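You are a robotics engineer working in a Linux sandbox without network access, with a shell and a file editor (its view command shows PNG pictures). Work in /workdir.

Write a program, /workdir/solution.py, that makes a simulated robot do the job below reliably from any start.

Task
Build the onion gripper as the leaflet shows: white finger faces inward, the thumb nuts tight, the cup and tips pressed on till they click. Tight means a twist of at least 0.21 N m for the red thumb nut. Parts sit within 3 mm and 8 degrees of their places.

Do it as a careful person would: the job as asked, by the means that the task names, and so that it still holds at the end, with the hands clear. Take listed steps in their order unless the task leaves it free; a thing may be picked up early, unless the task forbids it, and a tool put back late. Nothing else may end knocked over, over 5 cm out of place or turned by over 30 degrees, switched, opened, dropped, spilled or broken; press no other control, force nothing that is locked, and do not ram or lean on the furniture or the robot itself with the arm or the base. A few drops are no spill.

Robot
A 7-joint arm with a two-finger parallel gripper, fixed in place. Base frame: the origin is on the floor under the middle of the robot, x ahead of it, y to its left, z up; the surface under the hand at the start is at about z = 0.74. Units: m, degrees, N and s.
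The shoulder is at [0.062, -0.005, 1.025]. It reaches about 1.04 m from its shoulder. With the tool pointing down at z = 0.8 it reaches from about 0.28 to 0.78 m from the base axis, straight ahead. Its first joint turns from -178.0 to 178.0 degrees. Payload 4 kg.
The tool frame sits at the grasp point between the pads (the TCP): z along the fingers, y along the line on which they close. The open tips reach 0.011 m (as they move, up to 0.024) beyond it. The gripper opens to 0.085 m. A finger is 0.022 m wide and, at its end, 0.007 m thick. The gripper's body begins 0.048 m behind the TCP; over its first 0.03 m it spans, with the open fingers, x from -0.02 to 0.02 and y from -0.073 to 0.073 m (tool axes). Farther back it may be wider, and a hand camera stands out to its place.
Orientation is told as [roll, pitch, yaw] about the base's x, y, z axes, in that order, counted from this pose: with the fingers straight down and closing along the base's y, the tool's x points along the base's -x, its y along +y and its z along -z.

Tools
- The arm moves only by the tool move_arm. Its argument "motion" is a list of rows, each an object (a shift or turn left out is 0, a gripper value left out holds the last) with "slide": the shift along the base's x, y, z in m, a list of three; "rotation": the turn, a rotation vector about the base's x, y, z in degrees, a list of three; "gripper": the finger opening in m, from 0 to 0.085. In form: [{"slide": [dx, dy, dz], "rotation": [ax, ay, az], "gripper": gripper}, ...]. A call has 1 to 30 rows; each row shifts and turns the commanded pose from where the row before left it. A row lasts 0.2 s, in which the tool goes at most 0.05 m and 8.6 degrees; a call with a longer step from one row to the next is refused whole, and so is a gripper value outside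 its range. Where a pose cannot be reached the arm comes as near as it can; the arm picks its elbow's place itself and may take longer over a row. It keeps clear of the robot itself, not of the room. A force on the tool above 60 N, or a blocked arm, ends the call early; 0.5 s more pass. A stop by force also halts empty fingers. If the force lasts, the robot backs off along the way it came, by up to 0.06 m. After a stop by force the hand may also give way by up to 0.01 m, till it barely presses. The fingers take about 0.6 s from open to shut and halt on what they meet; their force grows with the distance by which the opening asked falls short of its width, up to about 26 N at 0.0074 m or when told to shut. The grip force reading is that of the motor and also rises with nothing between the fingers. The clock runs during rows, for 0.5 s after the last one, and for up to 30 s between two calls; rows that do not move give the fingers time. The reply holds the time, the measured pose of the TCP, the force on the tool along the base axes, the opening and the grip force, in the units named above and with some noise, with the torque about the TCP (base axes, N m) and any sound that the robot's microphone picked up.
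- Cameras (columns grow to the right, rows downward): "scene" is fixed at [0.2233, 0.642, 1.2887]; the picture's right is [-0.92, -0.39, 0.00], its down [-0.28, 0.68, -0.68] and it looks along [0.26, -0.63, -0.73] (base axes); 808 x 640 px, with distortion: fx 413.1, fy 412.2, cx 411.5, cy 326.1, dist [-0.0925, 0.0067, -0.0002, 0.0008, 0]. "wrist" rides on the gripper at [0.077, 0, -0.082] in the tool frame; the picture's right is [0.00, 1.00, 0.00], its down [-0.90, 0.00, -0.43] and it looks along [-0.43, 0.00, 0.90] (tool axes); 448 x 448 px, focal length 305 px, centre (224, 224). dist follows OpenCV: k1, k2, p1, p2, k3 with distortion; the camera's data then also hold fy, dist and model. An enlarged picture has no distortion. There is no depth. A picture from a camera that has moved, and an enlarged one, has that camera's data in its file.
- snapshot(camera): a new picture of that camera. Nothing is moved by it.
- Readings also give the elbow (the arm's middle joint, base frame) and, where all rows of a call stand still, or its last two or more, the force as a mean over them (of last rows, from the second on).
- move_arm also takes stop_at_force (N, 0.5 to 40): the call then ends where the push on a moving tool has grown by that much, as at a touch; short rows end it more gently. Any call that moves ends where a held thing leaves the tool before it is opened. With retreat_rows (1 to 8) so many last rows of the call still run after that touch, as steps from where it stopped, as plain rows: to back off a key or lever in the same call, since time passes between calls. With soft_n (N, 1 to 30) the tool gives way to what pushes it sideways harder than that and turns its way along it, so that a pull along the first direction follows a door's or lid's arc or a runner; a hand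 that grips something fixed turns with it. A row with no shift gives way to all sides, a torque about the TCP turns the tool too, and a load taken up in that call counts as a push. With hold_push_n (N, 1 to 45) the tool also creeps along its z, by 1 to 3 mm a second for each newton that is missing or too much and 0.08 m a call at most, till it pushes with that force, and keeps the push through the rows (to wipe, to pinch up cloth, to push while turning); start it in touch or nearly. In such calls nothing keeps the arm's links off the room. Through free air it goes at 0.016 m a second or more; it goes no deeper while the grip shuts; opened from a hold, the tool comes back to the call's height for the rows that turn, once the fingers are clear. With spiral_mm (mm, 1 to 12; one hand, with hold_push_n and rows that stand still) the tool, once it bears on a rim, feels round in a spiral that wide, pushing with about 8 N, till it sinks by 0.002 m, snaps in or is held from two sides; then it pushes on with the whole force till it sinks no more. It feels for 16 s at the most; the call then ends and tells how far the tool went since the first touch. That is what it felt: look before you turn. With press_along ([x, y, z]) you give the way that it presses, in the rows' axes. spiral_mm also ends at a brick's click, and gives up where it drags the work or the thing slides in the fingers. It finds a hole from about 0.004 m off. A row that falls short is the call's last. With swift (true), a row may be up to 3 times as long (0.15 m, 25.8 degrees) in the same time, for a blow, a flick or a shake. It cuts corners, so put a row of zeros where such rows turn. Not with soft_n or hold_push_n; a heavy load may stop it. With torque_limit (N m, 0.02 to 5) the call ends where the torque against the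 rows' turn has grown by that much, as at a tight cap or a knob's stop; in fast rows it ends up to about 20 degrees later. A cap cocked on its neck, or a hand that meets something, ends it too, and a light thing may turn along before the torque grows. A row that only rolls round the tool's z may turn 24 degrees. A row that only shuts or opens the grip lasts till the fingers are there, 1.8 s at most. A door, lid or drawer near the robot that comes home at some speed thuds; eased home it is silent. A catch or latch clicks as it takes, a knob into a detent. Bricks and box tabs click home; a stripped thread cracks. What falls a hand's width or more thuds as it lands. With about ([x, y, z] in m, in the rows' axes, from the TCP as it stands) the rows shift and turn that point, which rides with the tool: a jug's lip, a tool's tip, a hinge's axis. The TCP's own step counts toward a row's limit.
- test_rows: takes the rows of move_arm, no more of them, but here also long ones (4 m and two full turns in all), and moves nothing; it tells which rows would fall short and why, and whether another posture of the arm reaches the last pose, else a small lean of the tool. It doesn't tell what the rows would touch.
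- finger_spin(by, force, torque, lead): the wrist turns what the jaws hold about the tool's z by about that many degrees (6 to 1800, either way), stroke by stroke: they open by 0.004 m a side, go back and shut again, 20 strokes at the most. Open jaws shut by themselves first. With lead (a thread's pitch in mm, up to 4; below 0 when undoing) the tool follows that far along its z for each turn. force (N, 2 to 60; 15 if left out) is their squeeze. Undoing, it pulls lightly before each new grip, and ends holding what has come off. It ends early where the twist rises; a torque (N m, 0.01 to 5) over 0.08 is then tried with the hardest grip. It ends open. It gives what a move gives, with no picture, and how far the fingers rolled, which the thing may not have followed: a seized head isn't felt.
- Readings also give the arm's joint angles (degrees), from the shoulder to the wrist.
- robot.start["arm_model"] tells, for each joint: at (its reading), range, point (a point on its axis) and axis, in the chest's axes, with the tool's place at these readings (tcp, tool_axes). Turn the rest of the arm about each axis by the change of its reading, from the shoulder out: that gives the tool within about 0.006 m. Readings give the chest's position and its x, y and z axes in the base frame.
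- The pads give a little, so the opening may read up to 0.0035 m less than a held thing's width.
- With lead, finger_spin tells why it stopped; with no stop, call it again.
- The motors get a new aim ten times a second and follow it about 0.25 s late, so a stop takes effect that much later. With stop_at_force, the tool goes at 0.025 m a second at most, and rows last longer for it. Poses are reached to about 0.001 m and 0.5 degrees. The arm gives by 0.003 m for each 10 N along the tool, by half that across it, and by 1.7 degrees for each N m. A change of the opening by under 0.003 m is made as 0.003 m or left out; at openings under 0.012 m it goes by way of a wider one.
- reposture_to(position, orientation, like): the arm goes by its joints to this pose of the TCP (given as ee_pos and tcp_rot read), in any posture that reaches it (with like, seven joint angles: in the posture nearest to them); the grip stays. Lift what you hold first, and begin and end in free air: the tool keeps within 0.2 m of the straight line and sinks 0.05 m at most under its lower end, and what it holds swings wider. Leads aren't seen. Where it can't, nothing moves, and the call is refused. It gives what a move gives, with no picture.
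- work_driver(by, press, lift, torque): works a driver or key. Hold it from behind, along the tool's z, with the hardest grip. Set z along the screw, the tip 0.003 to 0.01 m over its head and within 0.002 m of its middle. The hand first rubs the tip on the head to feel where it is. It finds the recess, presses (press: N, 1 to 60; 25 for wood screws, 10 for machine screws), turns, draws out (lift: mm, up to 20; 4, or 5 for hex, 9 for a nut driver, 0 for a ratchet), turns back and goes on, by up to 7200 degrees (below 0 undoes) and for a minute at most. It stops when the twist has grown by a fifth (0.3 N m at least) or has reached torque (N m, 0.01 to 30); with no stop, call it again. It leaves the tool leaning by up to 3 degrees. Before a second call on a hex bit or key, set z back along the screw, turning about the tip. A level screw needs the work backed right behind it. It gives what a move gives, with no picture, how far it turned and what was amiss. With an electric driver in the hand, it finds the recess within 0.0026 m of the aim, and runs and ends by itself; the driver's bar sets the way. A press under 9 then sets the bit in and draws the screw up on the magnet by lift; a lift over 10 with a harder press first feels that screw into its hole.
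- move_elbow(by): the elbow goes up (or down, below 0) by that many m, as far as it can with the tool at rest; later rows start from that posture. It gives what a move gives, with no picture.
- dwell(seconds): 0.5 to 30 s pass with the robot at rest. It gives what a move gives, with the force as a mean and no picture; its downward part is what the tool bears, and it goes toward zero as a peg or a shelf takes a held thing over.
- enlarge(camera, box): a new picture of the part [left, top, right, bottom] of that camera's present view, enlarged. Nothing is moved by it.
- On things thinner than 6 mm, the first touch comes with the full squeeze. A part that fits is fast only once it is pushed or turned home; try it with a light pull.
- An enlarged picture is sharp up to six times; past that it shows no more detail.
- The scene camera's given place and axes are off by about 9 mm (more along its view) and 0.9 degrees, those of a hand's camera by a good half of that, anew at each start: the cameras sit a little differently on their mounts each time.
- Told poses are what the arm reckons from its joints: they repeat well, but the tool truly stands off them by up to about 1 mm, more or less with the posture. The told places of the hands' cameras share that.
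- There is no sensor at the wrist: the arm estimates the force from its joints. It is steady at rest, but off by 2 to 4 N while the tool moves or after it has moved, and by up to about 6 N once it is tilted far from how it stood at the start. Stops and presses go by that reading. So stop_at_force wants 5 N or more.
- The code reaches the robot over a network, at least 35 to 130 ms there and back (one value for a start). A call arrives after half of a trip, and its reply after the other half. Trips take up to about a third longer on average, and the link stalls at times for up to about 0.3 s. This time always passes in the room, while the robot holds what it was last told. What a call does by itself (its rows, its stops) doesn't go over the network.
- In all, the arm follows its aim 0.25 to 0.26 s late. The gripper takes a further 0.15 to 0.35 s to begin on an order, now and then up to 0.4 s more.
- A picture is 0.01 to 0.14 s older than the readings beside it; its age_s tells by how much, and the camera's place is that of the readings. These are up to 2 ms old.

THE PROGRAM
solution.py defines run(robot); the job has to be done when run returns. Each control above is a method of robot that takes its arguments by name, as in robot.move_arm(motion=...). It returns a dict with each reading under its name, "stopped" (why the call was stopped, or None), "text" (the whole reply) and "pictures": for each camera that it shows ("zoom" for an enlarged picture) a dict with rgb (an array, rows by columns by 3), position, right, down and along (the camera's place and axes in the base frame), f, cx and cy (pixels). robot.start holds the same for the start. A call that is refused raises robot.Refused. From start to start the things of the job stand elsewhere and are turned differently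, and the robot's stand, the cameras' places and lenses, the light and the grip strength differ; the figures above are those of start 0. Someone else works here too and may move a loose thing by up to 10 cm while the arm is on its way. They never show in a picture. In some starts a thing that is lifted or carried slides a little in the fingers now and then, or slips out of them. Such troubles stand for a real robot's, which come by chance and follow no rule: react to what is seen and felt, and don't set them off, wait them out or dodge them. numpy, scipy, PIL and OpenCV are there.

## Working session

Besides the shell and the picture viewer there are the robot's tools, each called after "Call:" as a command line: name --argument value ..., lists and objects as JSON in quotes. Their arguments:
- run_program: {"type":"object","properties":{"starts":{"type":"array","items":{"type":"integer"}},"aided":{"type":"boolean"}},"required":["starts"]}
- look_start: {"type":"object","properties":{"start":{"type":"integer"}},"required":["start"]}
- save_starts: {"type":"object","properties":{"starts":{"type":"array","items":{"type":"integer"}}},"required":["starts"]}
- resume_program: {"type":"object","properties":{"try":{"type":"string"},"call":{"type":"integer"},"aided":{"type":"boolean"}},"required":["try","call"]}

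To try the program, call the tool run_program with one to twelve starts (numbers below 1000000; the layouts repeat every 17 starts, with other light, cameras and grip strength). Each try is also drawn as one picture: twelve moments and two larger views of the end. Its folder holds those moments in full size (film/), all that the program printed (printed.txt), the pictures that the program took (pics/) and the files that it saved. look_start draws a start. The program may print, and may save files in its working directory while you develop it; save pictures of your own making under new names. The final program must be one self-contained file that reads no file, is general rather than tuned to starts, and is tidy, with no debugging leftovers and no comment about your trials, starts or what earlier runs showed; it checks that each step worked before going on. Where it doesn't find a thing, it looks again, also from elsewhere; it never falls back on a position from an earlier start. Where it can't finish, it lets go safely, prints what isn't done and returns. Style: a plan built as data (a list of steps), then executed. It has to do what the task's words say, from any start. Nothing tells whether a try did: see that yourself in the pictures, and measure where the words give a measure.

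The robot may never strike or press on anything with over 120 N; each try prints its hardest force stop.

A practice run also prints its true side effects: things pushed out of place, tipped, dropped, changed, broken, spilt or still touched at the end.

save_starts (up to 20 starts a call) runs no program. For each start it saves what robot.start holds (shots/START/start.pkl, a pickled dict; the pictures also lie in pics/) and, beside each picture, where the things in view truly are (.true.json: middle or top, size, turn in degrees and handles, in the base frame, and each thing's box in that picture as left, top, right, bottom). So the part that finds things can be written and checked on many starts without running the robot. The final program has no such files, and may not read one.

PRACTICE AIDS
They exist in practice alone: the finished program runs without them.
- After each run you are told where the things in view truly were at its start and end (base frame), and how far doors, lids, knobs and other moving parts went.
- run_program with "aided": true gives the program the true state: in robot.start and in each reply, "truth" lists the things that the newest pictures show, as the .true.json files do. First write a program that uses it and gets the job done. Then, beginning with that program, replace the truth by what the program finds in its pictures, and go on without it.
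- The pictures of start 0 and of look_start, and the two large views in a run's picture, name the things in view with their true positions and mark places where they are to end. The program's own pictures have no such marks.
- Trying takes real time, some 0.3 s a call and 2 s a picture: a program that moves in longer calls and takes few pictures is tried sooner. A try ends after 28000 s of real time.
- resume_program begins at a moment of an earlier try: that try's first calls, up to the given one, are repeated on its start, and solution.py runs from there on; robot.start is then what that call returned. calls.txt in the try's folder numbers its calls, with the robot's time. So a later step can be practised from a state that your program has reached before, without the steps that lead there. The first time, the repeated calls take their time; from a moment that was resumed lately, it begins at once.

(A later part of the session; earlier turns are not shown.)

Call:
run_program --starts '[13,16]'

```text
start 13: the program ran to its end; ended at 106 s after 28 calls; force stops 0; side effects: none; picture: runs/005_start13/film.png
truly, at the start (base frame, m): gripper palm middle [0.473, 0.261, 0.774], turned -165.0 degrees; bellows finger middle [0.302, 0.524, 0.791], turned 126.0 degrees; bellows finger middle [0.215, 0.545, 0.791], turned 45.0 degrees; bellows finger middle [0.346, 0.486, 0.791], turned -47.0 degrees; bellows finger middle [0.389, 0.441, 0.791], turned -47.0 degrees; spacer sleeve middle [0.551, 0.111, 0.751], turned -45.0 degrees; spacer sleeve middle [0.595, 0.067, 0.751], turned -45.0 degrees; spacer sleeve middle [0.639, 0.023, 0.751], turned -45.0 degrees; spacer sleeve middle [0.681, -0.046, 0.751], turned -133.0 degrees; suction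 stem middle [0.239, 0.496, 0.775], turned -47.0 degrees; clamp plate middle [0.705, 0.133, 0.761], turned -45.0 degrees; red thumb nut middle [0.511, 0.069, 0.752], turned -45.0 degrees; finger tip middle [0.266, 0.457, 0.756], turned 67.0 degrees; red thumb nut middle [0.554, 0.026, 0.752], turned -45.0 degrees; finger tip middle [0.19, 0.483, 0.756], turned -37.0 degrees; red thumb nut middle [0.598, -0.018, 0.752], turned -45.0 degrees
truly, at the end (base frame, m): gripper palm middle [0.473, 0.261, 0.774], turned -165.0 degrees; bellows finger middle [0.302, 0.524, 0.791], turned 126.0 degrees; bellows finger middle [0.215, 0.545, 0.791], turned 45.0 degrees; bellows finger middle [0.346, 0.486, 0.791], turned -47.0 degrees; bellows finger middle [0.389, 0.441, 0.791], turned -47.0 degrees; spacer sleeve middle [0.551, 0.111, 0.751], turned -45.0 degrees; spacer sleeve middle [0.595, 0.067, 0.751], turned -45.0 degrees; spacer sleeve middle [0.639, 0.023, 0.751], turned -45.0 degrees; spacer sleeve middle [0.681, -0.046, 0.751], turned -133.0 degrees; suction stem middle [0.239, 0.496, 0.775], turned -47.0 degrees; clamp plate middle [0.705, 0.133, 0.761], turned -45.0 degrees; red thumb nut middle [0.511, 0.069, 0.752], turned -45.0 degrees; finger tip middle [0.266, 0.457, 0.756], turned 67.0 degrees; red thumb nut middle [0.554, 0.026, 0.752], turned -45.0 degrees; finger tip middle [0.19, 0.483, 0.756], turned -37.0 degrees; red thumb nut middle [0.598, -0.018, 0.752], turned -45.0 degrees
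palm [0.47220908 0.26003565 0.74382113] 14.818339655323198 [0.99784297 0.98186812 1.02056268] [39.1, 6.2, 6.1, 125.7, -3.2, 22.7, 3.7]
palm [0.47208491 0.26023173 0.73986365] 14.942924068561238 mount [-2.19 -1.69  3.93] [-0.19  0.4  -0.09] [33.7, 31.8, 5.6, 101.2, -3.9, 47.0, 6.1]
nut [[0.639, -0.052], [0.593, -0.008], [0.547, 0.036], [0.501, 0.08]]
[12.0, 24.5, 10.9, 104.2, -11.6, 26.7, 10.6]
finger [[0.275, 0.521], [0.186, 0.56], [0.367, 0.461], [0.323, 0.506]]
[65.1, 18.8, -3.1, 113.5, 3.1, 22.6, -3.0]
tip [[0.264, 0.346], [0.163, 0.484], [0.22, 0.392], [0.241, 0.461], [0.241, 0.484]]
[61.3, 2.3, -6.2, 135.8, 0.2, 16.5, 0.0]
real 109.44527840614319

start 16: the program ran to its end; ended at 104 s after 28 calls; force stops 0; side effects: none; picture: runs/005_start16/film.png
truly, at the start (base frame, m): gripper palm middle [0.583, 0.4, 0.774], turned -34.0 degrees; bellows finger middle [0.331, 0.655, 0.791], turned 53.0 degrees; bellows finger middle [0.421, 0.61, 0.791], turned -48.0 degrees; bellows finger middle [0.457, 0.576, 0.791], turned -45.0 degrees; bellows finger middle [0.5, 0.532, 0.791], turned -45.0 degrees; spacer sleeve middle [0.658, 0.217, 0.751], turned -45.0 degrees; spacer sleeve middle [0.701, 0.173, 0.751], turned -45.0 degrees; spacer sleeve middle [0.763, 0.107, 0.751], turned 116.0 degrees; spacer sleeve middle [0.789, 0.085, 0.751], turned -45.0 degrees; suction stem middle [0.278, 0.598, 0.775], turned 61.0 degrees; clamp plate middle [0.811, 0.239, 0.761], turned -45.0 degrees; red thumb nut middle [0.617, 0.176, 0.752], turned -45.0 degrees; finger tip middle [0.343, 0.527, 0.756], turned 153.0 degrees; red thumb nut middle [0.66, 0.132, 0.752], turned -45.0 degrees; finger tip middle [0.408, 0.68, 0.756], turned -112.0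 degrees; red thumb nut middle [0.704, 0.088, 0.752], turned -45.0 degrees
truly, at the end (base frame, m): gripper palm middle [0.583, 0.4, 0.774], turned -34.0 degrees; bellows finger middle [0.331, 0.655, 0.791], turned 53.0 degrees; bellows finger middle [0.421, 0.61, 0.791], turned -48.0 degrees; bellows finger middle [0.457, 0.576, 0.791], turned -45.0 degrees; bellows finger middle [0.5, 0.532, 0.791], turned -45.0 degrees; spacer sleeve middle [0.658, 0.217, 0.751], turned -45.0 degrees; spacer sleeve middle [0.701, 0.173, 0.751], turned -45.0 degrees; spacer sleeve middle [0.763, 0.107, 0.751], turned 116.0 degrees; spacer sleeve middle [0.789, 0.085, 0.751], turned -45.0 degrees; suction stem middle [0.278, 0.598, 0.775], turned 61.0 degrees; clamp plate middle [0.811, 0.239, 0.761], turned -45.0 degrees; red thumb nut middle [0.617, 0.176, 0.752], turned -45.0 degrees; finger tip middle [0.343, 0.527, 0.756], turned 153.0 degrees; red thumb nut middle [0.66, 0.132, 0.752], turned -45.0 degrees; finger tip middle [0.408, 0.68, 0.756], turned -112.0 degrees; red thumb nut middle [0.704, 0.088, 0.752], turned -45.0 degrees
palm [0.58486214 0.40078837 0.73599637] -33.309400604457835 [0.96390604 1.00094727 1.03806985] [29.3, 27.6, -12.6, 95.3, 11.0, 32.6, -9.1]
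palm [0.58240643 0.3999601  0.73946365] -33.5581363940486 mount [-1.75  0.82 -3.41] [-0.19  0.25  0.39] [37.2, 52.4, -3.8, 60.7, 3.2, 66.9, -3.4]
nut [[0.611, 0.18], [0.654, 0.136], [0.698, 0.093], [0.742, 0.049]]
[16.8, 33.1, -0.7, 88.8, 0.2, 32.5, -0.1]
finger [[0.323, 0.654], [0.489, 0.536], [0.411, 0.612], [0.448, 0.577]]
[55.0, 35.0, -8.5, 85.9, 9.8, 34.3, -7.6]
tip [[0.337, 0.528], [0.352, 0.479], [0.396, 0.435], [0.403, 0.681], [0.277, 0.6]]
[51.0, 18.7, -9.5, 114.4, 8.9, 21.6, -8.3]
real 109.38068389892578
```

```bash
cd /workdir; ls . dev runs; cat dev/a_head.py dev/b_shapes.py
```

```text
.:
__pycache__
dev
lib0.py
m1.py
m2.py
mont.py
pics
runs
shots
solution.py
start0

dev:
__pycache__
a_head.py
b_shapes.py
c_vision.py
d_seek.py
dbg.py
e_arm.py
f_bench.py
m13.pkl
t1.py
t2.py
t3.py
t4.py
t5.py
t6.py

runs:
002_start13
003_start13
004_start13
005_start13
005_start16
"""Builds the onion gripper from its kit, in the order of the leaflet."""
from dataclasses import dataclass, field

import cv2
import numpy as np
from scipy.ndimage import gaussian_filter1d, maximum_filter
from scipy.optimize import least_squares
from scipy.spatial.transform import Rotation

MM = 0.001


# ---------------------------------------------------------------- poses

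def turn(x=0.0, y=0.0, z=0.0):
    """The matrix of a rotation vector given in degrees."""
    return Rotation.from_rotvec([x, y, z], degrees=True).as_matrix()


def frame(position=(0, 0, 0), rotation=None):
    pose = np.eye(4)
    pose[:3, 3] = position
    if rotation is not None:
        pose[:3, :3] = rotation
    return pose


def standing(x, y, z, yaw=0.0):
    return frame((x, y, z), turn(z=yaw))


def shifted(pose, x=0.0, y=0.0, z=0.0):
    return frame((x, y, z)) @ pose


def nudged(pose, step):
    """The pose shifted (mm) and turned (degrees) along its own axes."""
    return pose @ frame(np.asarray(step[:3]) * MM, turn(*step[3:]))


def carry(pose, points):
    return np.asarray(points, float) @ pose[:3, :3].T + pose[:3, 3]


def inverse(pose):
    return np.linalg.inv(pose)


def yaw_of(pose):
    return np.degrees(np.arctan2(pose[1, 0], pose[0, 0]))


def lean_of(pose):
    return np.degrees(np.arccos(np.clip(pose[2, 2], -1, 1)))


def bearing(point):
    return np.degrees(np.arctan2(point[1], point[0]))


def heading(angle):
    return np.array([np.cos(np.radians(angle)), np.sin(np.radians(angle)), 0.0])


def wrap(angle, period=360.0):
    return (angle + period / 2) % period - period / 2


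def apart(a, b):
    """The level distance between two poses."""
    return float(np.linalg.norm(a[:2, 3] - b[:2, 3]))


# ---------------------------------------------------------------- the kit (mm)

def circle(radius, z, x=0.0, y=0.0, count=32):
    a = np.linspace(0, 2 * np.pi, count, endpoint=False)
    return np.stack([x + radius * np.cos(a), y + radius * np.sin(a), np.full(count, z)], 1) * MM


def oblong(length, width, z, x=0.0, y=0.0, corner=0.05):
    a = np.radians(np.add.outer([0, 90, 180, 270], np.linspace(0, 90, 5))).ravel()
    sx, sy = np.repeat([1, -1, -1, 1], 5), np.repeat([1, 1, -1, -1], 5)
    return np.stack([x + sx * (length / 2 - corner) + corner * np.cos(a),
                     y + sy * (width / 2 - corner) + corner * np.sin(a), np.full(20, z)], 1) * MM


def lathe(*profile):
    return np.vstack([circle(radius, z) for radius, z in profile])


def block(length, width, bottom, top, corner):
    return np.vstack([oblong(length, width, z, corner=corner) for z in (bottom, top)])


def fourfold(points):
    return [points @ turn(z=a).T for a in (0, 90, 180, 270)]


@dataclass
class Shape:
    """A part's look: convex solids, the rims of its holes and patches of another colour.

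    `rings` (weight, height, inner and outer radius) tell where its colour shows and where it doesn't.
    """
    colour: str
    solids: list
    rings: list
    holes: list = field(default_factory=list)
    patches: list = field(default_factory=list)


@dataclass(eq=False)
class Kind:
    """A kind of part. Lengths are in mm, heights are counted from its foot."""
    name: str
    count: int
    shape: Shape
    height: float
    radius: float                 # of its footprint, round the rectangle `half`
    half: tuple = (0, 0)
    period: float = 0             # it looks the same after a turn by this angle; 0: round
    width: float = 0              # between the pads
    tips: float = 0               # the height of the fingertips in the grip


PALM = Kind('palm', 1, Shape(
    'teal', [oblong(150, 150, 36, corner=8)], [(0.5, 36, 18, 34), (0.5, 36, 66, 74), (-1, 36, 110, 120)],
    fourfold(oblong(21, 27, 36, x=50)) + [circle(8.5, 36)]), 36, 8, (67, 67), 90)
STEM = Kind('stem', 1, Shape(
    'brass', [lathe((6.5, 0), (7.5, 1), (7.5, 12)), lathe((16, 12), (16, 26)), lathe((8, 26), (8, 54)),
              lathe((5, 54), (5, 60.8), (3.8, 62))],
    [(0.7, 24, 9, 14), (0.3, 54, 0, 6), (-0.7, 20, 22, 26)]), 62, 16, width=16, tips=34)
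SLEEVE = Kind('sleeve', 4, Shape(
    'white', [lathe((8, 13.5), (7.6, 14))], [(1, 14, 4.5, 7), (-0.5, 14, 0, 2.5), (-0.5, 12, 11, 14)],
    [circle(3.6, 14)]), 14, 8, width=16, tips=4)
FINGER = Kind('finger', 4, Shape(
    'blue', [block(25, 19, 0, 12, 1), np.vstack([block(32, 26, 13, 25, 2), block(30, 24, 12, 26, 1)]),
             np.vstack([oblong(21.6, 16.6, 26, corner=2), oblong(19.4, 14.4, 84.5, corner=2),
                        oblong(17.4, 12.4, 85.5, corner=1)]), lathe((5, 85), (5, 92.8), (3.8, 94))],
    [(0.6, 24, 9, 13), (0.4, 88, 0, 6), (-0.7, 20, 25, 29)],
    patches=[np.vstack([oblong(19, 1, 38, y=-9), oblong(19, 1, 84, y=-8)])]), 94, 3, (13, 10), 180, 20, 62)
PLATE = Kind('plate', 1, Shape(
    'grey', [oblong(150, 150, 6, corner=8)], [(1, 6, 15, 36), (-1, 6, 0, 9)],
    fourfold(oblong(19.6, 24.6, 6, x=50)) + fourfold(circle(3.75, 6, 58, 58)) + [circle(11.75, 6)]),
    6, 8, (67, 67), 90)
NUT = Kind('nut', 4, Shape(
    'red', [lathe((13.3, 2), (13.3, 16))], [(1, 16, 5, 12), (-0.7, 12, 19, 23)], [circle(3.25, 16)]),
    16, 14, width=28, tips=6)
CUP = Kind('cup', 1, Shape(
    'green', [lathe((14, 0), (14, 9)), lathe((12.5, 10), (16.5, 13.6), (12.5, 17)),
              lathe((12.5, 17.3), (16.5, 20.8), (12.5, 24.3)), lathe((12.5, 23.5), (17.5, 29), (17.5, 29.5))],
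    [(1, 27, 0, 14), (-0.7, 22, 23, 27)]), 30, 17.5, width=35, tips=8)
TIP = Kind('tip', 4, Shape(
    'orange', [lathe((11.6, 0), (11.6, 15.5), (10.8, 18.5), (9.2, 21), (5.5, 23), (1, 23.8))],
    [(1, 14, 0, 10), (-0.7, 12, 16, 20)]), 24, 11.6, width=23, tips=6)

TRAY_FLOOR = 4 * MM               # above the table
RAIL_TOP = 18 * MM


@dataclass(eq=False)
class Thing:
    kind: Kind
    pose: np.ndarray
```

```bash
cd /workdir; cat dev/c_vision.py dev/d_seek.py
```

```text
# ---------------------------------------------------------------- pictures

HUES = {'teal': (182, 17, 0.25), 'blue': (215, 16, 0.40), 'green': (135, 25, 0.28),
        'red': (357, 14, 0.40), 'orange': (27, 13, 0.42), 'brass': (38, 15, 0.40)}


def likeness(rgb, colour):
    """How well each pixel has that colour, from 0 to 1."""
    hsv = cv2.cvtColor(np.ascontiguousarray(rgb, np.float32), cv2.COLOR_RGB2HSV)
    hue, saturation, value = hsv[..., 0], hsv[..., 1], hsv[..., 2]
    if colour not in HUES:
        return np.clip((0.42 - saturation) / 0.1, 0, 1) * np.clip((value - 0.25) / 0.1, 0, 1)
    middle, spread, pale = HUES[colour]
    return (np.clip((spread - np.abs(wrap(hue - middle))) / 8 + 0.5, 0, 1)
            * np.clip((saturation - pale) / 0.16 + 0.5, 0, 1) * np.clip((value - 0.1) / 0.06, 0, 1))


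class View:
    """A picture with its camera; `mount` corrects the camera's told pose."""

    def __init__(self, picture, mount=np.eye(4), balance=(1.0, 1.0, 1.0)):
        axes = np.stack([picture['right'], picture['down'], picture['along']], 1)
        self.told = frame(picture['position'], Rotation.from_matrix(axes).as_matrix())
        self.pose = self.told @ mount
        self.f, self.centre = picture['f'], np.array([picture['cx'], picture['cy']])
        rgb = np.asarray(picture['rgb'], np.float32) / 255 * np.float32(balance)
        if picture.get('dist') is not None:
            lens = np.array([[self.f, 0, self.centre[0]], [0, picture.get('fy', self.f), self.centre[1]], [0, 0, 1]])
            rgb = cv2.undistort(rgb, lens, np.asarray(picture['dist'], float))
        self.rgb = rgb
        self.size = np.array(rgb.shape[1::-1])

    def project(self, points, pose=None):
        local = carry(inverse(self.pose if pose is None else pose), points)
        return self.f * local[..., :2] / np.maximum(local[..., 2:], 1e-3) + self.centre

    def on_level(self, pixel, z):
        ray = self.pose[:3, :3] @ np.append((np.asarray(pixel) - self.centre) / self.f, 1)
        return self.pose[:3, 3] + ray * (z - self.pose[2, 3]) / min(ray[2], -1e-3)

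    def pixels_per_mm(self, point):
        return self.f * MM / max(carry(inverse(self.pose), point)[2], 0.02)

    def inside(self, pixels, margin=0):
        return np.all((pixels > margin) & (pixels < self.size - margin), axis=-1)

    def sample(self, pixels, image=None):
        grid = (np.asarray(pixels) - 0.5).astype(np.float32)
        return cv2.remap(self.rgb if image is None else image, grid[..., 0], grid[..., 1], cv2.INTER_LINEAR)


def depth_in(polygon, pixels):
    """How far each pixel lies within a convex polygon (below 0: outside)."""
    sides = np.roll(polygon, -1, 0) - polygon
    inward = np.stack([-sides[:, 1], sides[:, 0]], 1) / (np.linalg.norm(sides, axis=1)[:, None] + 1e-9)
    inward *= np.sign(np.sum(inward * (polygon.mean(0) - polygon)))
    return (pixels @ inward.T - np.sum(inward * polygon, 1)).min(1)


def hull_of(view, pose, points):
    pixels = view.project(carry(pose, points))
    order = cv2.convexHull(pixels.astype(np.float32), returnPoints=False).ravel()
    return points[order], pixels[order]


def outline(view, shape, pose, screens=()):
    """Points on the part's visible edges, their outward normals in the picture, and which rim a hole."""
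    solids = [hull_of(view, pose, solid) for solid in shape.solids]
    holes = [hull_of(view, pose, hole) for hole in shape.holes]
    covers = [hull_of(view, pose, patch)[1] for patch in shape.patches]
    covers += [hull_of(view, np.eye(4), screen)[1] for screen in screens]
    found = []
    for k, (corners, pixels) in enumerate(solids + holes):
        is_hole = k >= len(solids)
        sides = np.roll(pixels, -1, 0) - pixels
        lengths = np.linalg.norm(sides, axis=1) + 1e-9
        ends = np.cumsum(lengths)
        along = np.linspace(0, ends[-1], int(np.clip(ends[-1] / 3, 12, 160)), endpoint=False) + 0.5
        side = np.minimum(np.searchsorted(ends, along), len(ends) - 1)
        share = (1 - (ends[side] - along) / lengths[side])[:, None]
        points = corners[side] + share * (np.roll(corners, -1, 0) - corners)[side]
        at = view.project(carry(pose, points))
        normals = np.stack([sides[side, 1], -sides[side, 0]], 1) / lengths[side, None]
        normals *= np.sign(np.sum(normals * (at - pixels.mean(0)))) * (-1 if is_hole else 1)
        keep = view.inside(at, 5)
        for j, (_, other) in enumerate(solids):
            if j != k and not is_hole:
                keep &= depth_in(other, at) < -1
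        for cover in covers:
            keep &= depth_in(cover, at) < -3
        found.append((points[keep], normals[keep], np.full(keep.sum(), is_hole)))
    return [np.concatenate(column) for column in zip(*found)]


def find_edges(view, shape, pose, reach, screens=()):
    """The picture's edges within `reach` mm of the outline: model points, normals, pixels, points tried."""
    points, normals, is_hole = outline(view, shape, pose, screens)
    if not len(points):
        return points, normals, normals, 0
    at = view.project(carry(pose, points))
    span = max(2.0, reach * view.pixels_per_mm(pose[:3, 3]))
    steps = np.arange(-np.ceil(span) - 3, np.ceil(span) + 3.1, 0.5)
    line = at[:, None] + steps[:, None] * normals[:, None]
    across = normals[:, None, ::-1] * [1, -1]
    profile = sum(view.sample(line + k * across) for k in (-1, 0, 1)) / 3
    slope = gaussian_filter1d(profile, 1.8, axis=1, order=1)
    like = likeness(profile, shape.colour)
    within, beyond = np.roll(like, 5, 1), np.roll(like, -5, 1)
    darkening = np.maximum(-slope.mean(2), 0) * 1.7
    if shape.colour in HUES:
        strength = np.where(is_hole[:, None], darkening, np.linalg.norm(slope, axis=2))
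        gate = within * np.where(is_hole[:, None], 1, 1 - beyond)
    else:
        strength, gate = darkening, within
    peak = (strength >= np.roll(strength, 1, 1)) & (strength > np.roll(strength, -1, 1))
    score = strength * gate * peak * (np.abs(steps) <= span) * view.inside(line, 2)
    best = np.clip((score * (1 - 0.4 * np.abs(steps) / span)).argmax(1), 1, len(steps) - 2)
    rows = np.arange(len(at))
    before, top, after = (strength[rows, best + k] for k in (-1, 0, 1))
    offset = steps[best] + 0.25 * np.clip((before - after) / (before - 2 * top + after - 1e-9), -1, 1)
    good = score[rows, best] > 0.006
    return points[good], normals[good], (at + offset[:, None] * normals)[good], len(at)


def misfit(view, edges, pose, camera=None):
    """How far (mm) each found edge lies from the outline of the part at that pose."""
    points, normals, pixels, _ = edges
    gap = np.sum((view.project(carry(pose, points), camera) - pixels) * normals, 1)
    return gap / view.pixels_per_mm(pose[:3, 3])


def soften(residuals, scale):
    """Residuals reshaped so that their squares follow a Cauchy loss."""
    return np.sign(residuals) * np.sqrt(np.log1p((residuals / scale) ** 2))


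def fit(views, shape, guess, freedom, reaches=(3.0, 1.5, 0.8), screens=()):
    """Fits a pose to the pictures' edges; returns it with the share of the outline that agrees.

    `freedom` tells how far each of the pose's six values may plausibly be off; 0 holds it fixed.
    """
    freedom = np.asarray(freedom, float)
    free = freedom > 0

    def posed(values):
        step = np.zeros(6)
        step[free] = values
        return nudged(guess, step)

    values = np.zeros(free.sum())
    for reach in reaches:
        edges = [find_edges(view, shape, posed(values), reach, screens) for view in views]
        if sum(len(e[0]) for e in edges) < 12:
            return guess, 0.0

        def residuals(trial):
            pose = posed(trial)
            gaps = np.concatenate([misfit(view, e, pose) for view, e in zip(views, edges)])
            return np.concatenate([soften(gaps, reach / 3), trial / freedom[free]])

        values = least_squares(residuals, values, diff_step=None, x_scale=1.0, max_nfev=15, xtol=1e-4, ftol=1e-4).x
    pose = posed(values)
    agreeing = sum(np.sum(np.abs(misfit(view, e, pose)) < max(0.5, 1 / view.pixels_per_mm(pose[:3, 3])))
                   for view, e in zip(views, edges))
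    return pose, agreeing / sum(e[3] for e in edges)


# ---------------------------------------------------------------- finding parts

def evidence(view, colour):
    """A picture that is high where the colour shows; for white and grey, the brightness."""
    if colour in HUES:
        return likeness(view.rgb, colour)
    bright = view.rgb.mean(2) / np.percentile(view.rgb.mean(2), 90)
    return (bright * (0.3 + 0.7 * likeness(view.rgb, colour))).astype(np.float32)


def likely_places(view, kind, level, centre, radius):
    """The places on that level, near the centre, where the part's colour pattern shows; the best first."""
    cell = 2.0 if kind.period == 90 else 1.0
    ticks = np.arange(-radius / MM - 30, radius / MM + 30, cell) * MM
    x, y = np.meshgrid(centre[0] + ticks, centre[1] + ticks)
    image, score = evidence(view, kind.shape.colour), 0
    for weight, height, inner, outer in kind.shape.rings:
        pixels = view.project(np.stack([x, y, np.full_like(x, level + height * MM)], -1))
        span = np.arange(-int(outer / cell), int(outer / cell) + 1) * cell
        ring = np.hypot(*np.meshgrid(span, span))
        ring = ((ring >= inner) & (ring <= outer)).astype(np.float32)
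        score = score + weight * cv2.filter2D(view.sample(pixels, image), -1, ring / ring.sum())
    score = cv2.GaussianBlur(score, (0, 0), 1.5)
    score[~view.inside(pixels, 6) | (np.hypot(x - centre[0], y - centre[1]) > radius)] = 0
    peaks = (score == maximum_filter(score, int(15 / cell))) & (score > (0.4 if kind.shape.colour in HUES else 0.1))
    order = np.argsort(-score[peaks])
    return np.stack([x[peaks], y[peaks]], 1)[order][:kind.count + 6]


def square_yaw(view, kind, place):
    """The yaw of the palm or the plate, from the four openings round its middle."""
    angles = np.radians(np.arange(0, 360, 3))
    ring = np.stack([circle(radius, kind.height, count=120) for radius in (46, 50, 54)])
    values = view.sample(view.project(carry(place, ring)), evidence(view, kind.shape.colour)).mean(0)
    return np.degrees(np.angle(-np.sum(values * np.exp(4j * angles)))) / 4


def face_shows(view, pose):
    """Above 0 if the picture bears out the finger's white face at its -y side, below 0 if at the other."""
    grid = np.stack([[(x, 0, z) for x in (-6, -3, 0, 3, 6)] for z in (48, 55, 62, 69, 76)]).astype(float)
    ray = carry(inverse(pose), view.pose[:3, 3]) - [0, 0, 0.06]
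    side = np.sign(ray[1])
    pixels = view.project(carry(pose, (grid + [0, side * 8.5, 0]) * MM))
    blue = likeness(view.sample(pixels), 'blue').mean()
    return side * (2 * blue - 1) * abs(ray[1]) / np.linalg.norm(ray)


def face_forward(views, pose):
    """The finger's pose, turned round if its white face is at the other side."""
    return pose if sum(face_shows(view, pose) for view in views) >= 0 else nudged(pose, [0, 0, 0, 0, 0, 180])


def seek(view, kind, level, centre, radius, screens=()):
    """All parts of a kind that stand on about that level, near the centre."""
    found = []
    freedom = [8, 8, 3, 0, 0, 15 if kind.period else 0]
    for x, y in likely_places(view, kind, level, centre, radius):
        place = standing(x, y, level)
        if any(apart(place, thing.pose) < (2 * kind.radius + kind.half[1]) * MM for thing in found):
            continue
        yaws = {0: [0], 180: range(0, 180, 30)}.get(kind.period) or [square_yaw(view, kind, place)]
        fits = [fit([view], kind.shape, standing(x, y, level, yaw), freedom, (5, 2.5, 1.5), screens) for yaw in yaws]
        pose, agreement = max(fits, key=lambda result: result[1])
        if kind is FINGER:
            pose, agreement = fit([view], kind.shape, face_forward([view], pose), freedom, (2, 1.2), screens)
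        if agreement > 0.6:
            found.append(Thing(kind, pose))
            found[-1].q = agreement
    return found
```

```bash
cd /workdir; cat dev/e_arm.py dev/f_bench.py dev/dbg.py solution.py
```

```text
# ---------------------------------------------------------------- the arm

FINGERS_DOWN = np.diag([-1.0, 1.0, -1.0])
CAMERA = frame((0.077, 0, -0.082), np.array([[0, -0.903, -0.43], [1, 0, 0], [0, -0.43, 0.903]]))
CAMERA_LEAN = 25.5                # the tool's lean at which its camera looks straight down
SHOULDER = np.array([0.06, 0, 1.025])
WRIST_TO_TCP = 0.3095
WIDE_OPEN = 0.085


class Setback(Exception):
    """A step did not work as meant."""


def hand(position, yaw, lean=0.0):
    """A tool pose. At yaw 0 the camera is at the -x side; `lean` points the fingers towards that side."""
    return frame(position, turn(z=yaw) @ turn(y=lean) @ FINGERS_DOWN)


def hand_yaw(tool):
    return bearing(tool[:3, 1]) - 90


def wrist_of(tool):
    return tool[:3, 3] - WRIST_TO_TCP * tool[:3, 2] - SHOULDER


def winding(tool):
    """The tool's yaw against the arm's direction; the last joint's ends lie near 0 and 360."""
    return (hand_yaw(tool) - bearing(wrist_of(tool))) % 360


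def reachable(tool):
    return 0.28 < np.linalg.norm(wrist_of(tool)) < 0.724 and 25 < winding(tool) < 335


def tip_reach(opening):
    """How far the fingertips stand out beyond the TCP; they swing on an arc."""
    return np.sqrt(0.0575 ** 2 - (opening / 2 - 0.0055) ** 2) - 0.0333


def gripper_solids(opening):
    """The hand as convex solids in the tool frame: the eight of the fingers, then body, camera and box."""
    gap, tip = opening / 2 / MM, tip_reach(opening) / MM
    knuckle = 63 + 10 * opening / WIDE_OPEN

    def prism(half_width, corners):
        return np.array([(x, y, z) for x in (-half_width, half_width) for y, z in corners]) * MM

    def box(xs, ys, zs):
        return np.array([(x, y, z) for x in xs for y in ys for z in zs]) * MM

    finger = [box((-11, 11), (gap, gap + 7), (tip - 38, tip)),
              box((-9, 9), (gap + 7, gap + 14), (tip - 42, tip - 4)),
              prism(19.5, [(gap + 2, tip - 38), (gap + 13, tip - 38), (gap + 15, tip - 46), (20, -78), (6, -78)]),
              prism(14, [(gap + 14, tip - 42), (gap + 29, tip - 44), (gap + 33, tip - 50),
                         (knuckle, -66), (knuckle, -88), (gap + 14, -60)])]
    return (finger + [solid * [1, -1, 1] for solid in finger]
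            + [box((-20, 20), (-35, 35), (-85, -48)), box((60, 106), (-17, 17), (-120, -74)),
               box((-76, -38), (-19, 19), (-125, -76))])


def between(a, b, share):
    rotation = Rotation.from_matrix(b[:3, :3] @ a[:3, :3].T).as_rotvec() * share
    return frame(a[:3, 3] + share * (b[:3, 3] - a[:3, 3]), Rotation.from_rotvec(rotation).as_matrix() @ a[:3, :3])


def turn_between(a, b):
    return Rotation.from_matrix(b[:3, :3] @ a[:3, :3].T).as_rotvec(degrees=True)


def straight(a, b, step=0.035):
    """Poses from a (left out) to b, a row apart."""
    count = int(max(np.linalg.norm(b[:3, 3] - a[:3, 3]) / step, np.linalg.norm(turn_between(a, b)) / 8)) + 1
    return [between(a, b, (k + 1) / count) for k in range(count)]


class Arm:
    """Moves the tool. `tool` is its measured pose, `aim` the commanded one."""

    def __init__(self, robot):
        self.robot = robot
        self.read(robot.start)
        self.aim = self.tool.copy()

    def read(self, reply):
        self.reply = reply
        rotation = Rotation.from_euler('xyz', reply['tcp_rot'], degrees=True).as_matrix()
        self.tool = frame(reply['ee_pos'], rotation @ FINGERS_DOWN)
        self.opening = reply['grip_width']
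        self.force = np.array(reply['contact_force'], float)
        self.stopped = reply['stopped']

    def command(self, rows, **options):
        """Runs rows; tells whether they ran to their end."""
        self.read(self.robot.move_arm(motion=rows, **options))
        return not self.stopped

    def follow(self, poses, opening=None, **options):
        """Goes through the poses, a row each; tells whether it got to the last."""
        for first in range(0, len(poses), 30):
            rows = []
            for pose in poses[first:first + 30]:
                rows.append({'slide': (pose[:3, 3] - self.aim[:3, 3]).tolist(),
                             'rotation': turn_between(self.aim, pose).tolist()})
                self.aim = pose
            if opening is not None:
                rows[0]['gripper'] = float(opening)
            done = self.command(rows, **options)
            astray = np.linalg.norm(self.aim[:3, 3] - self.tool[:3, 3]) > 0.004
            self.aim = between(self.aim, self.tool, 1.0 if astray or not done else 0.4)
            if not done:
                return False
        return True

    def move(self, pose, step=0.035, **options):
        return self.follow(straight(self.aim, pose, step), **options)

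    def must_follow(self, poses, **options):
        if not self.follow(poses, **options):
            raise Setback('the arm stopped: %s' % self.stopped)

    def settle(self, pose, within=0.35 * MM):
        """Moves to the pose and corrects what the joints' friction leaves over."""
        self.must_follow(straight(self.aim, pose, 0.012))
        for _ in range(5):
            miss, twist = pose[:3, 3] - self.tool[:3, 3], turn_between(self.tool, pose)
            if np.linalg.norm(miss * [1, 1, 0.5]) < within and np.linalg.norm(twist) < 0.35:
                break
            self.command([{'slide': (0.9 * miss).tolist(), 'rotation': (0.8 * twist).tolist()}])
        self.aim = between(pose, self.tool, 0.5)

    def swing(self, a, b):
        """Poses from a to b round the shoulder, turning the way that the last joint allows."""
        joint = self.reply['joint angles'][6] + 180
        start = joint + wrap(winding(a) - joint)
        round_by = wrap(bearing(wrist_of(b)) - bearing(wrist_of(a)))
        turn_by = winding(b) - start + round_by
        level_b = frame(b[:3, 3], turn(z=-turn_by) @ b[:3, :3])
        radii = [np.linalg.norm(wrist_of(pose)[:2]) for pose in (a, b)]
        count = int(max(np.linalg.norm(b[:3, 3] - a[:3, 3]) / 0.033,
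                        np.hypot(turn_by, np.linalg.norm(turn_between(a, level_b))) / 8)) + 1
        poses = []
        for share in np.arange(1, count + 1) / count:
            pose = between(a, level_b, share)
            pose[:3, :3] = turn(z=share * turn_by) @ pose[:3, :3]
            wrist = (radii[0] + share * (radii[1] - radii[0])) * heading(bearing(wrist_of(a)) + share * round_by)
            pose[:2, 3] += (wrist - wrist_of(pose))[:2]
            poses += straight(poses[-1] if poses else a, pose, 0.048)
        return poses

    def travel(self, pose, height, opening=None):
        """Goes up to the height, over, and down to the pose."""
        def raised(low):
            return shifted(low, z=max(0.0, height - low[2, 3]))

        a, b = raised(self.aim), raised(pose)
        up = straight(self.aim, a, 0.025) if a[2, 3] > self.aim[2, 3] else []
        down = straight(b, pose, 0.025) if b[2, 3] > pose[2, 3] else []
        if opening is not None and up:
            self.must_follow(up)
            up = []
        self.must_follow(up + self.swing(a, b) + down, opening=opening)

    def grip(self, opening):
        self.command([{'gripper': float(np.clip(opening, 0, WIDE_OPEN))}])
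        return self.opening


# ---------------------------------------------------------------- what is known of the bench

SMALL_KINDS = (STEM, SLEEVE, FINGER, NUT, CUP, TIP)


class Bench:
    """Looks at the bench with the hand's camera and keeps what it has found."""

    def __init__(self, robot, arm):
        self.robot, self.arm = robot, arm
        self.mount, self.balance = np.eye(4), np.ones(3)
        self.table = 0.74
        self.palm = None
        self.loose = []               # parts still to be fitted
        self.fitted = []              # parts on the palm, with poses in its frame

    def clear_height(self):
        """The TCP's height at which the fingertips pass over everything."""
        return self.table + 0.175

    def snapshot(self):
        return View(self.robot.snapshot(camera='wrist')['pictures']['wrist'], self.mount, self.balance)

    def close_up(self, kind, pose, margin=8):
        """An enlarged view of a part that is expected at the pose."""
        local = carry(inverse(self.arm.tool @ CAMERA @ self.mount) @ pose, np.vstack(kind.shape.solids))
        pixels = 305 * local[:, :2] / local[:, 2:] + 224
        low, high = pixels.min(0), pixels.max(0)
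        half = np.clip((high - low).max() / 2 + margin * MM * 305 / local[:, 2].min(), 38, 224)
        middle = np.clip((low + high) / 2, half, 448 - half)
        box = [int(v) for v in (*(middle - half), *(middle + half))]
        return View(self.robot.enlarge(camera='wrist', box=box)['pictures']['zoom'], self.mount, self.balance)

    def screens(self):
        """The gripper's fingers where they are now; they hide a part of each view."""
        return [carry(self.arm.tool, solid) for solid in gripper_solids(self.arm.opening)[:8]]

    def look_down(self, point, height=0.3):
        """A view from straight above the point, or from as near to that as the arm reaches."""
        direction = bearing(np.append(point[:2], 0) - SHOULDER)
        for back in np.arange(0.03, 0.4, 0.02):
            tool = hand((0, 0, 0), direction + 180, CAMERA_LEAN)
            eye = np.append(point[:2], self.table + height) - back * heading(direction)
            tool[:3, 3] = eye - (tool @ CAMERA)[:3, 3]
            if np.linalg.norm(wrist_of(tool)) < 0.71:
                break
        self.arm.travel(tool, self.clear_height(), WIDE_OPEN)
        return self.snapshot()

    def hints(self, kind, level):
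        """Places where the scene camera shows something like that part."""
        view = View(self.robot.snapshot(camera='scene')['pictures']['scene'])
        places = likely_places(view, kind, level, (0.3, 0), 0.7)
        return [place for place in places if 0.3 < np.linalg.norm(place) < 1.0 and place[0] > 0][:kind.count + 1]

    def sweep(self):
        """Places to look from that cover the bench, the nearest to the palm first."""
        places = [radius * heading(angle)[:2] for radius in (0.5, 0.75) for angle in range(-75, 76, 25)]
        middle = self.arm.tool if self.palm is None else self.palm
        return sorted(places, key=lambda place: np.linalg.norm(place - middle[:2, 3]))

    def find_palm(self):
        for place in self.hints(PALM, self.table) + self.sweep():
            for _ in range(2):
                view = self.look_down(place, 0.32)
                pale = view.rgb[(likeness(view.rgb, 'white') > 0.9)
                                & (view.rgb.mean(2) > np.percentile(view.rgb.mean(2), 80))]
                if len(pale):
                    self.balance = self.balance * pale.mean() / pale.mean(0)
                spots = likely_places(view, PALM, self.table, place, 0.22)
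                if not len(spots):
                    break
                guess = standing(*spots[0], self.table, square_yaw(view, PALM, standing(*spots[0], self.table)))
                pose, agreement = fit([view], PALM.shape, guess, [10, 10, 20, 1, 1, 5], (8, 4, 2, 1), self.screens())
                if agreement > 0.7:
                    self.palm = standing(*pose[:3, 3], yaw_of(pose))
                    return
                place = spots[0]
        raise Setback('the palm was not found')

    def calibrate(self):
        """Finds how the camera sits on the hand, from views of the palm, and the table's height, by a touch."""
        direction = bearing(self.palm[:3, 3] - SHOULDER)
        sights = []
        for wind, lean, distance, aside in ((180, 0, 0.21, 0.06), (180, 0, 0.21, -0.06), (90, 0, 0.3, 0),
                                            (90, 0, 0.19, 0), (270, 0, 0.21, -0.05), (270, 0, 0.21, 0.05)):
            tool = hand((0, 0, 0), direction + wind, lean)
            target = carry(tool @ CAMERA, [aside, -0.25 * distance, distance])
            tool[:3, 3] = carry(self.palm, [0, 0, PALM.height * MM]) - target
            while np.linalg.norm(wrist_of(tool)) > 0.71:
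                tool = shifted(tool, *(-0.01 * heading(direction)))
            self.arm.travel(tool, self.table + 0.145)
            view, screens = self.snapshot(), self.screens()
            pose, agreement = fit([view], PALM.shape, self.palm, [10, 10, 10, 1, 1, 3], (9, 5, 2.5, 1.2), screens)
            if agreement > 0.6:
                sights.append((view, find_edges(view, PALM.shape, pose, 1.0, screens)))
        if len(sights) < 4:
            raise Setback('the palm was not seen well enough to check the camera')
        self.solve_mount(sights, 10.0)
        spot = min(carry(self.palm, fourfold(np.array([28, 28, PALM.height]) * MM)), key=np.linalg.norm)
        above = hand(spot + [0, 0, tip_reach(0) + 0.012], direction + 180)
        self.arm.travel(above, self.table + 0.13, 0.0)
        if self.arm.move(shifted(above, z=-0.025), 0.002, stop_at_force=6):
            raise Setback('the palm was not felt')
        self.table = self.palm[2, 3] = self.arm.tool[2, 3] - tip_reach(0) - PALM.height * MM
        self.arm.move(shifted(above, z=0.04))
        self.solve_mount(sights, 0.001)

    def solve_mount(self, sights, height_doubt):
        def poses(values):
            return nudged(np.eye(4), values[:6]), nudged(self.palm, [*values[6:9], 0, 0, values[9]])

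        def residuals(values):
            mount, palm = poses(values)
            gaps = [soften(misfit(view, edges, palm, view.told @ mount), 0.4) for view, edges in sights]
            return np.concatenate(gaps + [values / [1, 1, 1, 0.2, 0.2, 0.2, 30, 30, height_doubt, 10]])

        self.mount, self.palm = poses(least_squares(residuals, np.zeros(10), x_scale=1.0).x)

import pickle, sys
from PIL import Image
def load_all(*names):
    g={'__name__':'sol'}
    import types
    m=types.ModuleType('sol'); sys.modules['sol']=m
    src=''.join(open('/workdir/dev/'+n).read() for n in names)
    exec(compile(src,'sol','exec'),m.__dict__)
    return m
def overlay(S,view,shape,pose,scale=2,edges=True,reach=1.0,screens=()):
    import cv2, numpy as np
    im=cv2.resize((np.clip(view.rgb,0,1)*255).astype(np.uint8),None,fx=scale,fy=scale,interpolation=cv2.INTER_CUBIC)
    pts,n,h=S.outline(view,shape,pose,screens)
    for p in view.project(S.carry(pose,pts)): cv2.circle(im,tuple(int(v) for v in p*scale-0.0),1,(255,255,0),-1)
    if edges:
        e=S.find_edges(view,shape,pose,reach,screens)
        for p in e[2]: im[min(int(p[1]*scale),im.shape[0]-1),min(int(p[0]*scale),im.shape[1]-1)]=(255,0,255)
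    return im
def tile(ims,n,fn='/workdir/pics/a.png'):
    w=max(i.shape[1] for i in ims); h=max(i.shape[0] for i in ims)
    W=Image.new('RGB',(w*n,h*((len(ims)+n-1)//n)))
    for i,im in enumerate(ims): W.paste(Image.fromarray(im),((i%n)*w,(i//n)*h))
    W.save(fn)
import sys; sys.path.insert(0,'/workdir/dev')
from dbg import *
import time
S=load_all('a_head.py','b_shapes.py','c_vision.py','d_seek.py','e_arm.py','f_bench.py')
from sol import *
def run(robot):
    t0=time.time()
    arm=Arm(robot); b=Bench(robot,arm)
    b.find_palm(); print('palm',b.palm[:3,3],yaw_of(b.palm),b.balance,arm.reply['joint angles'])
    b.calibrate(); print('palm',b.palm[:3,3],yaw_of(b.palm),'mount',np.round(b.mount[:3,3]*1000,2),np.round(Rotation.from_matrix(b.mount[:3,:3]).as_rotvec(degrees=True),2),arm.reply['joint angles'])
    log=[]
    for k in (NUT,FINGER,TIP):
        h=b.hints(k,b.table+TRAY_FLOOR); print(k.name,np.round(h,3).tolist())
        if len(h):
            p=np.median(h[:3],0)
            if k is NUT: p=p+0.1*heading(bearing(p)+35)[:2]
            v=b.look_down(p); log.append((k.name,p,v,b.screens())); print(arm.reply['joint angles'])
    pickle.dump((b.mount,b.balance,b.table,b.palm,[(n,p,v.__dict__,s) for n,p,v,s in log]),open('log.pkl','wb'))
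    print('real',time.time()-t0)
```

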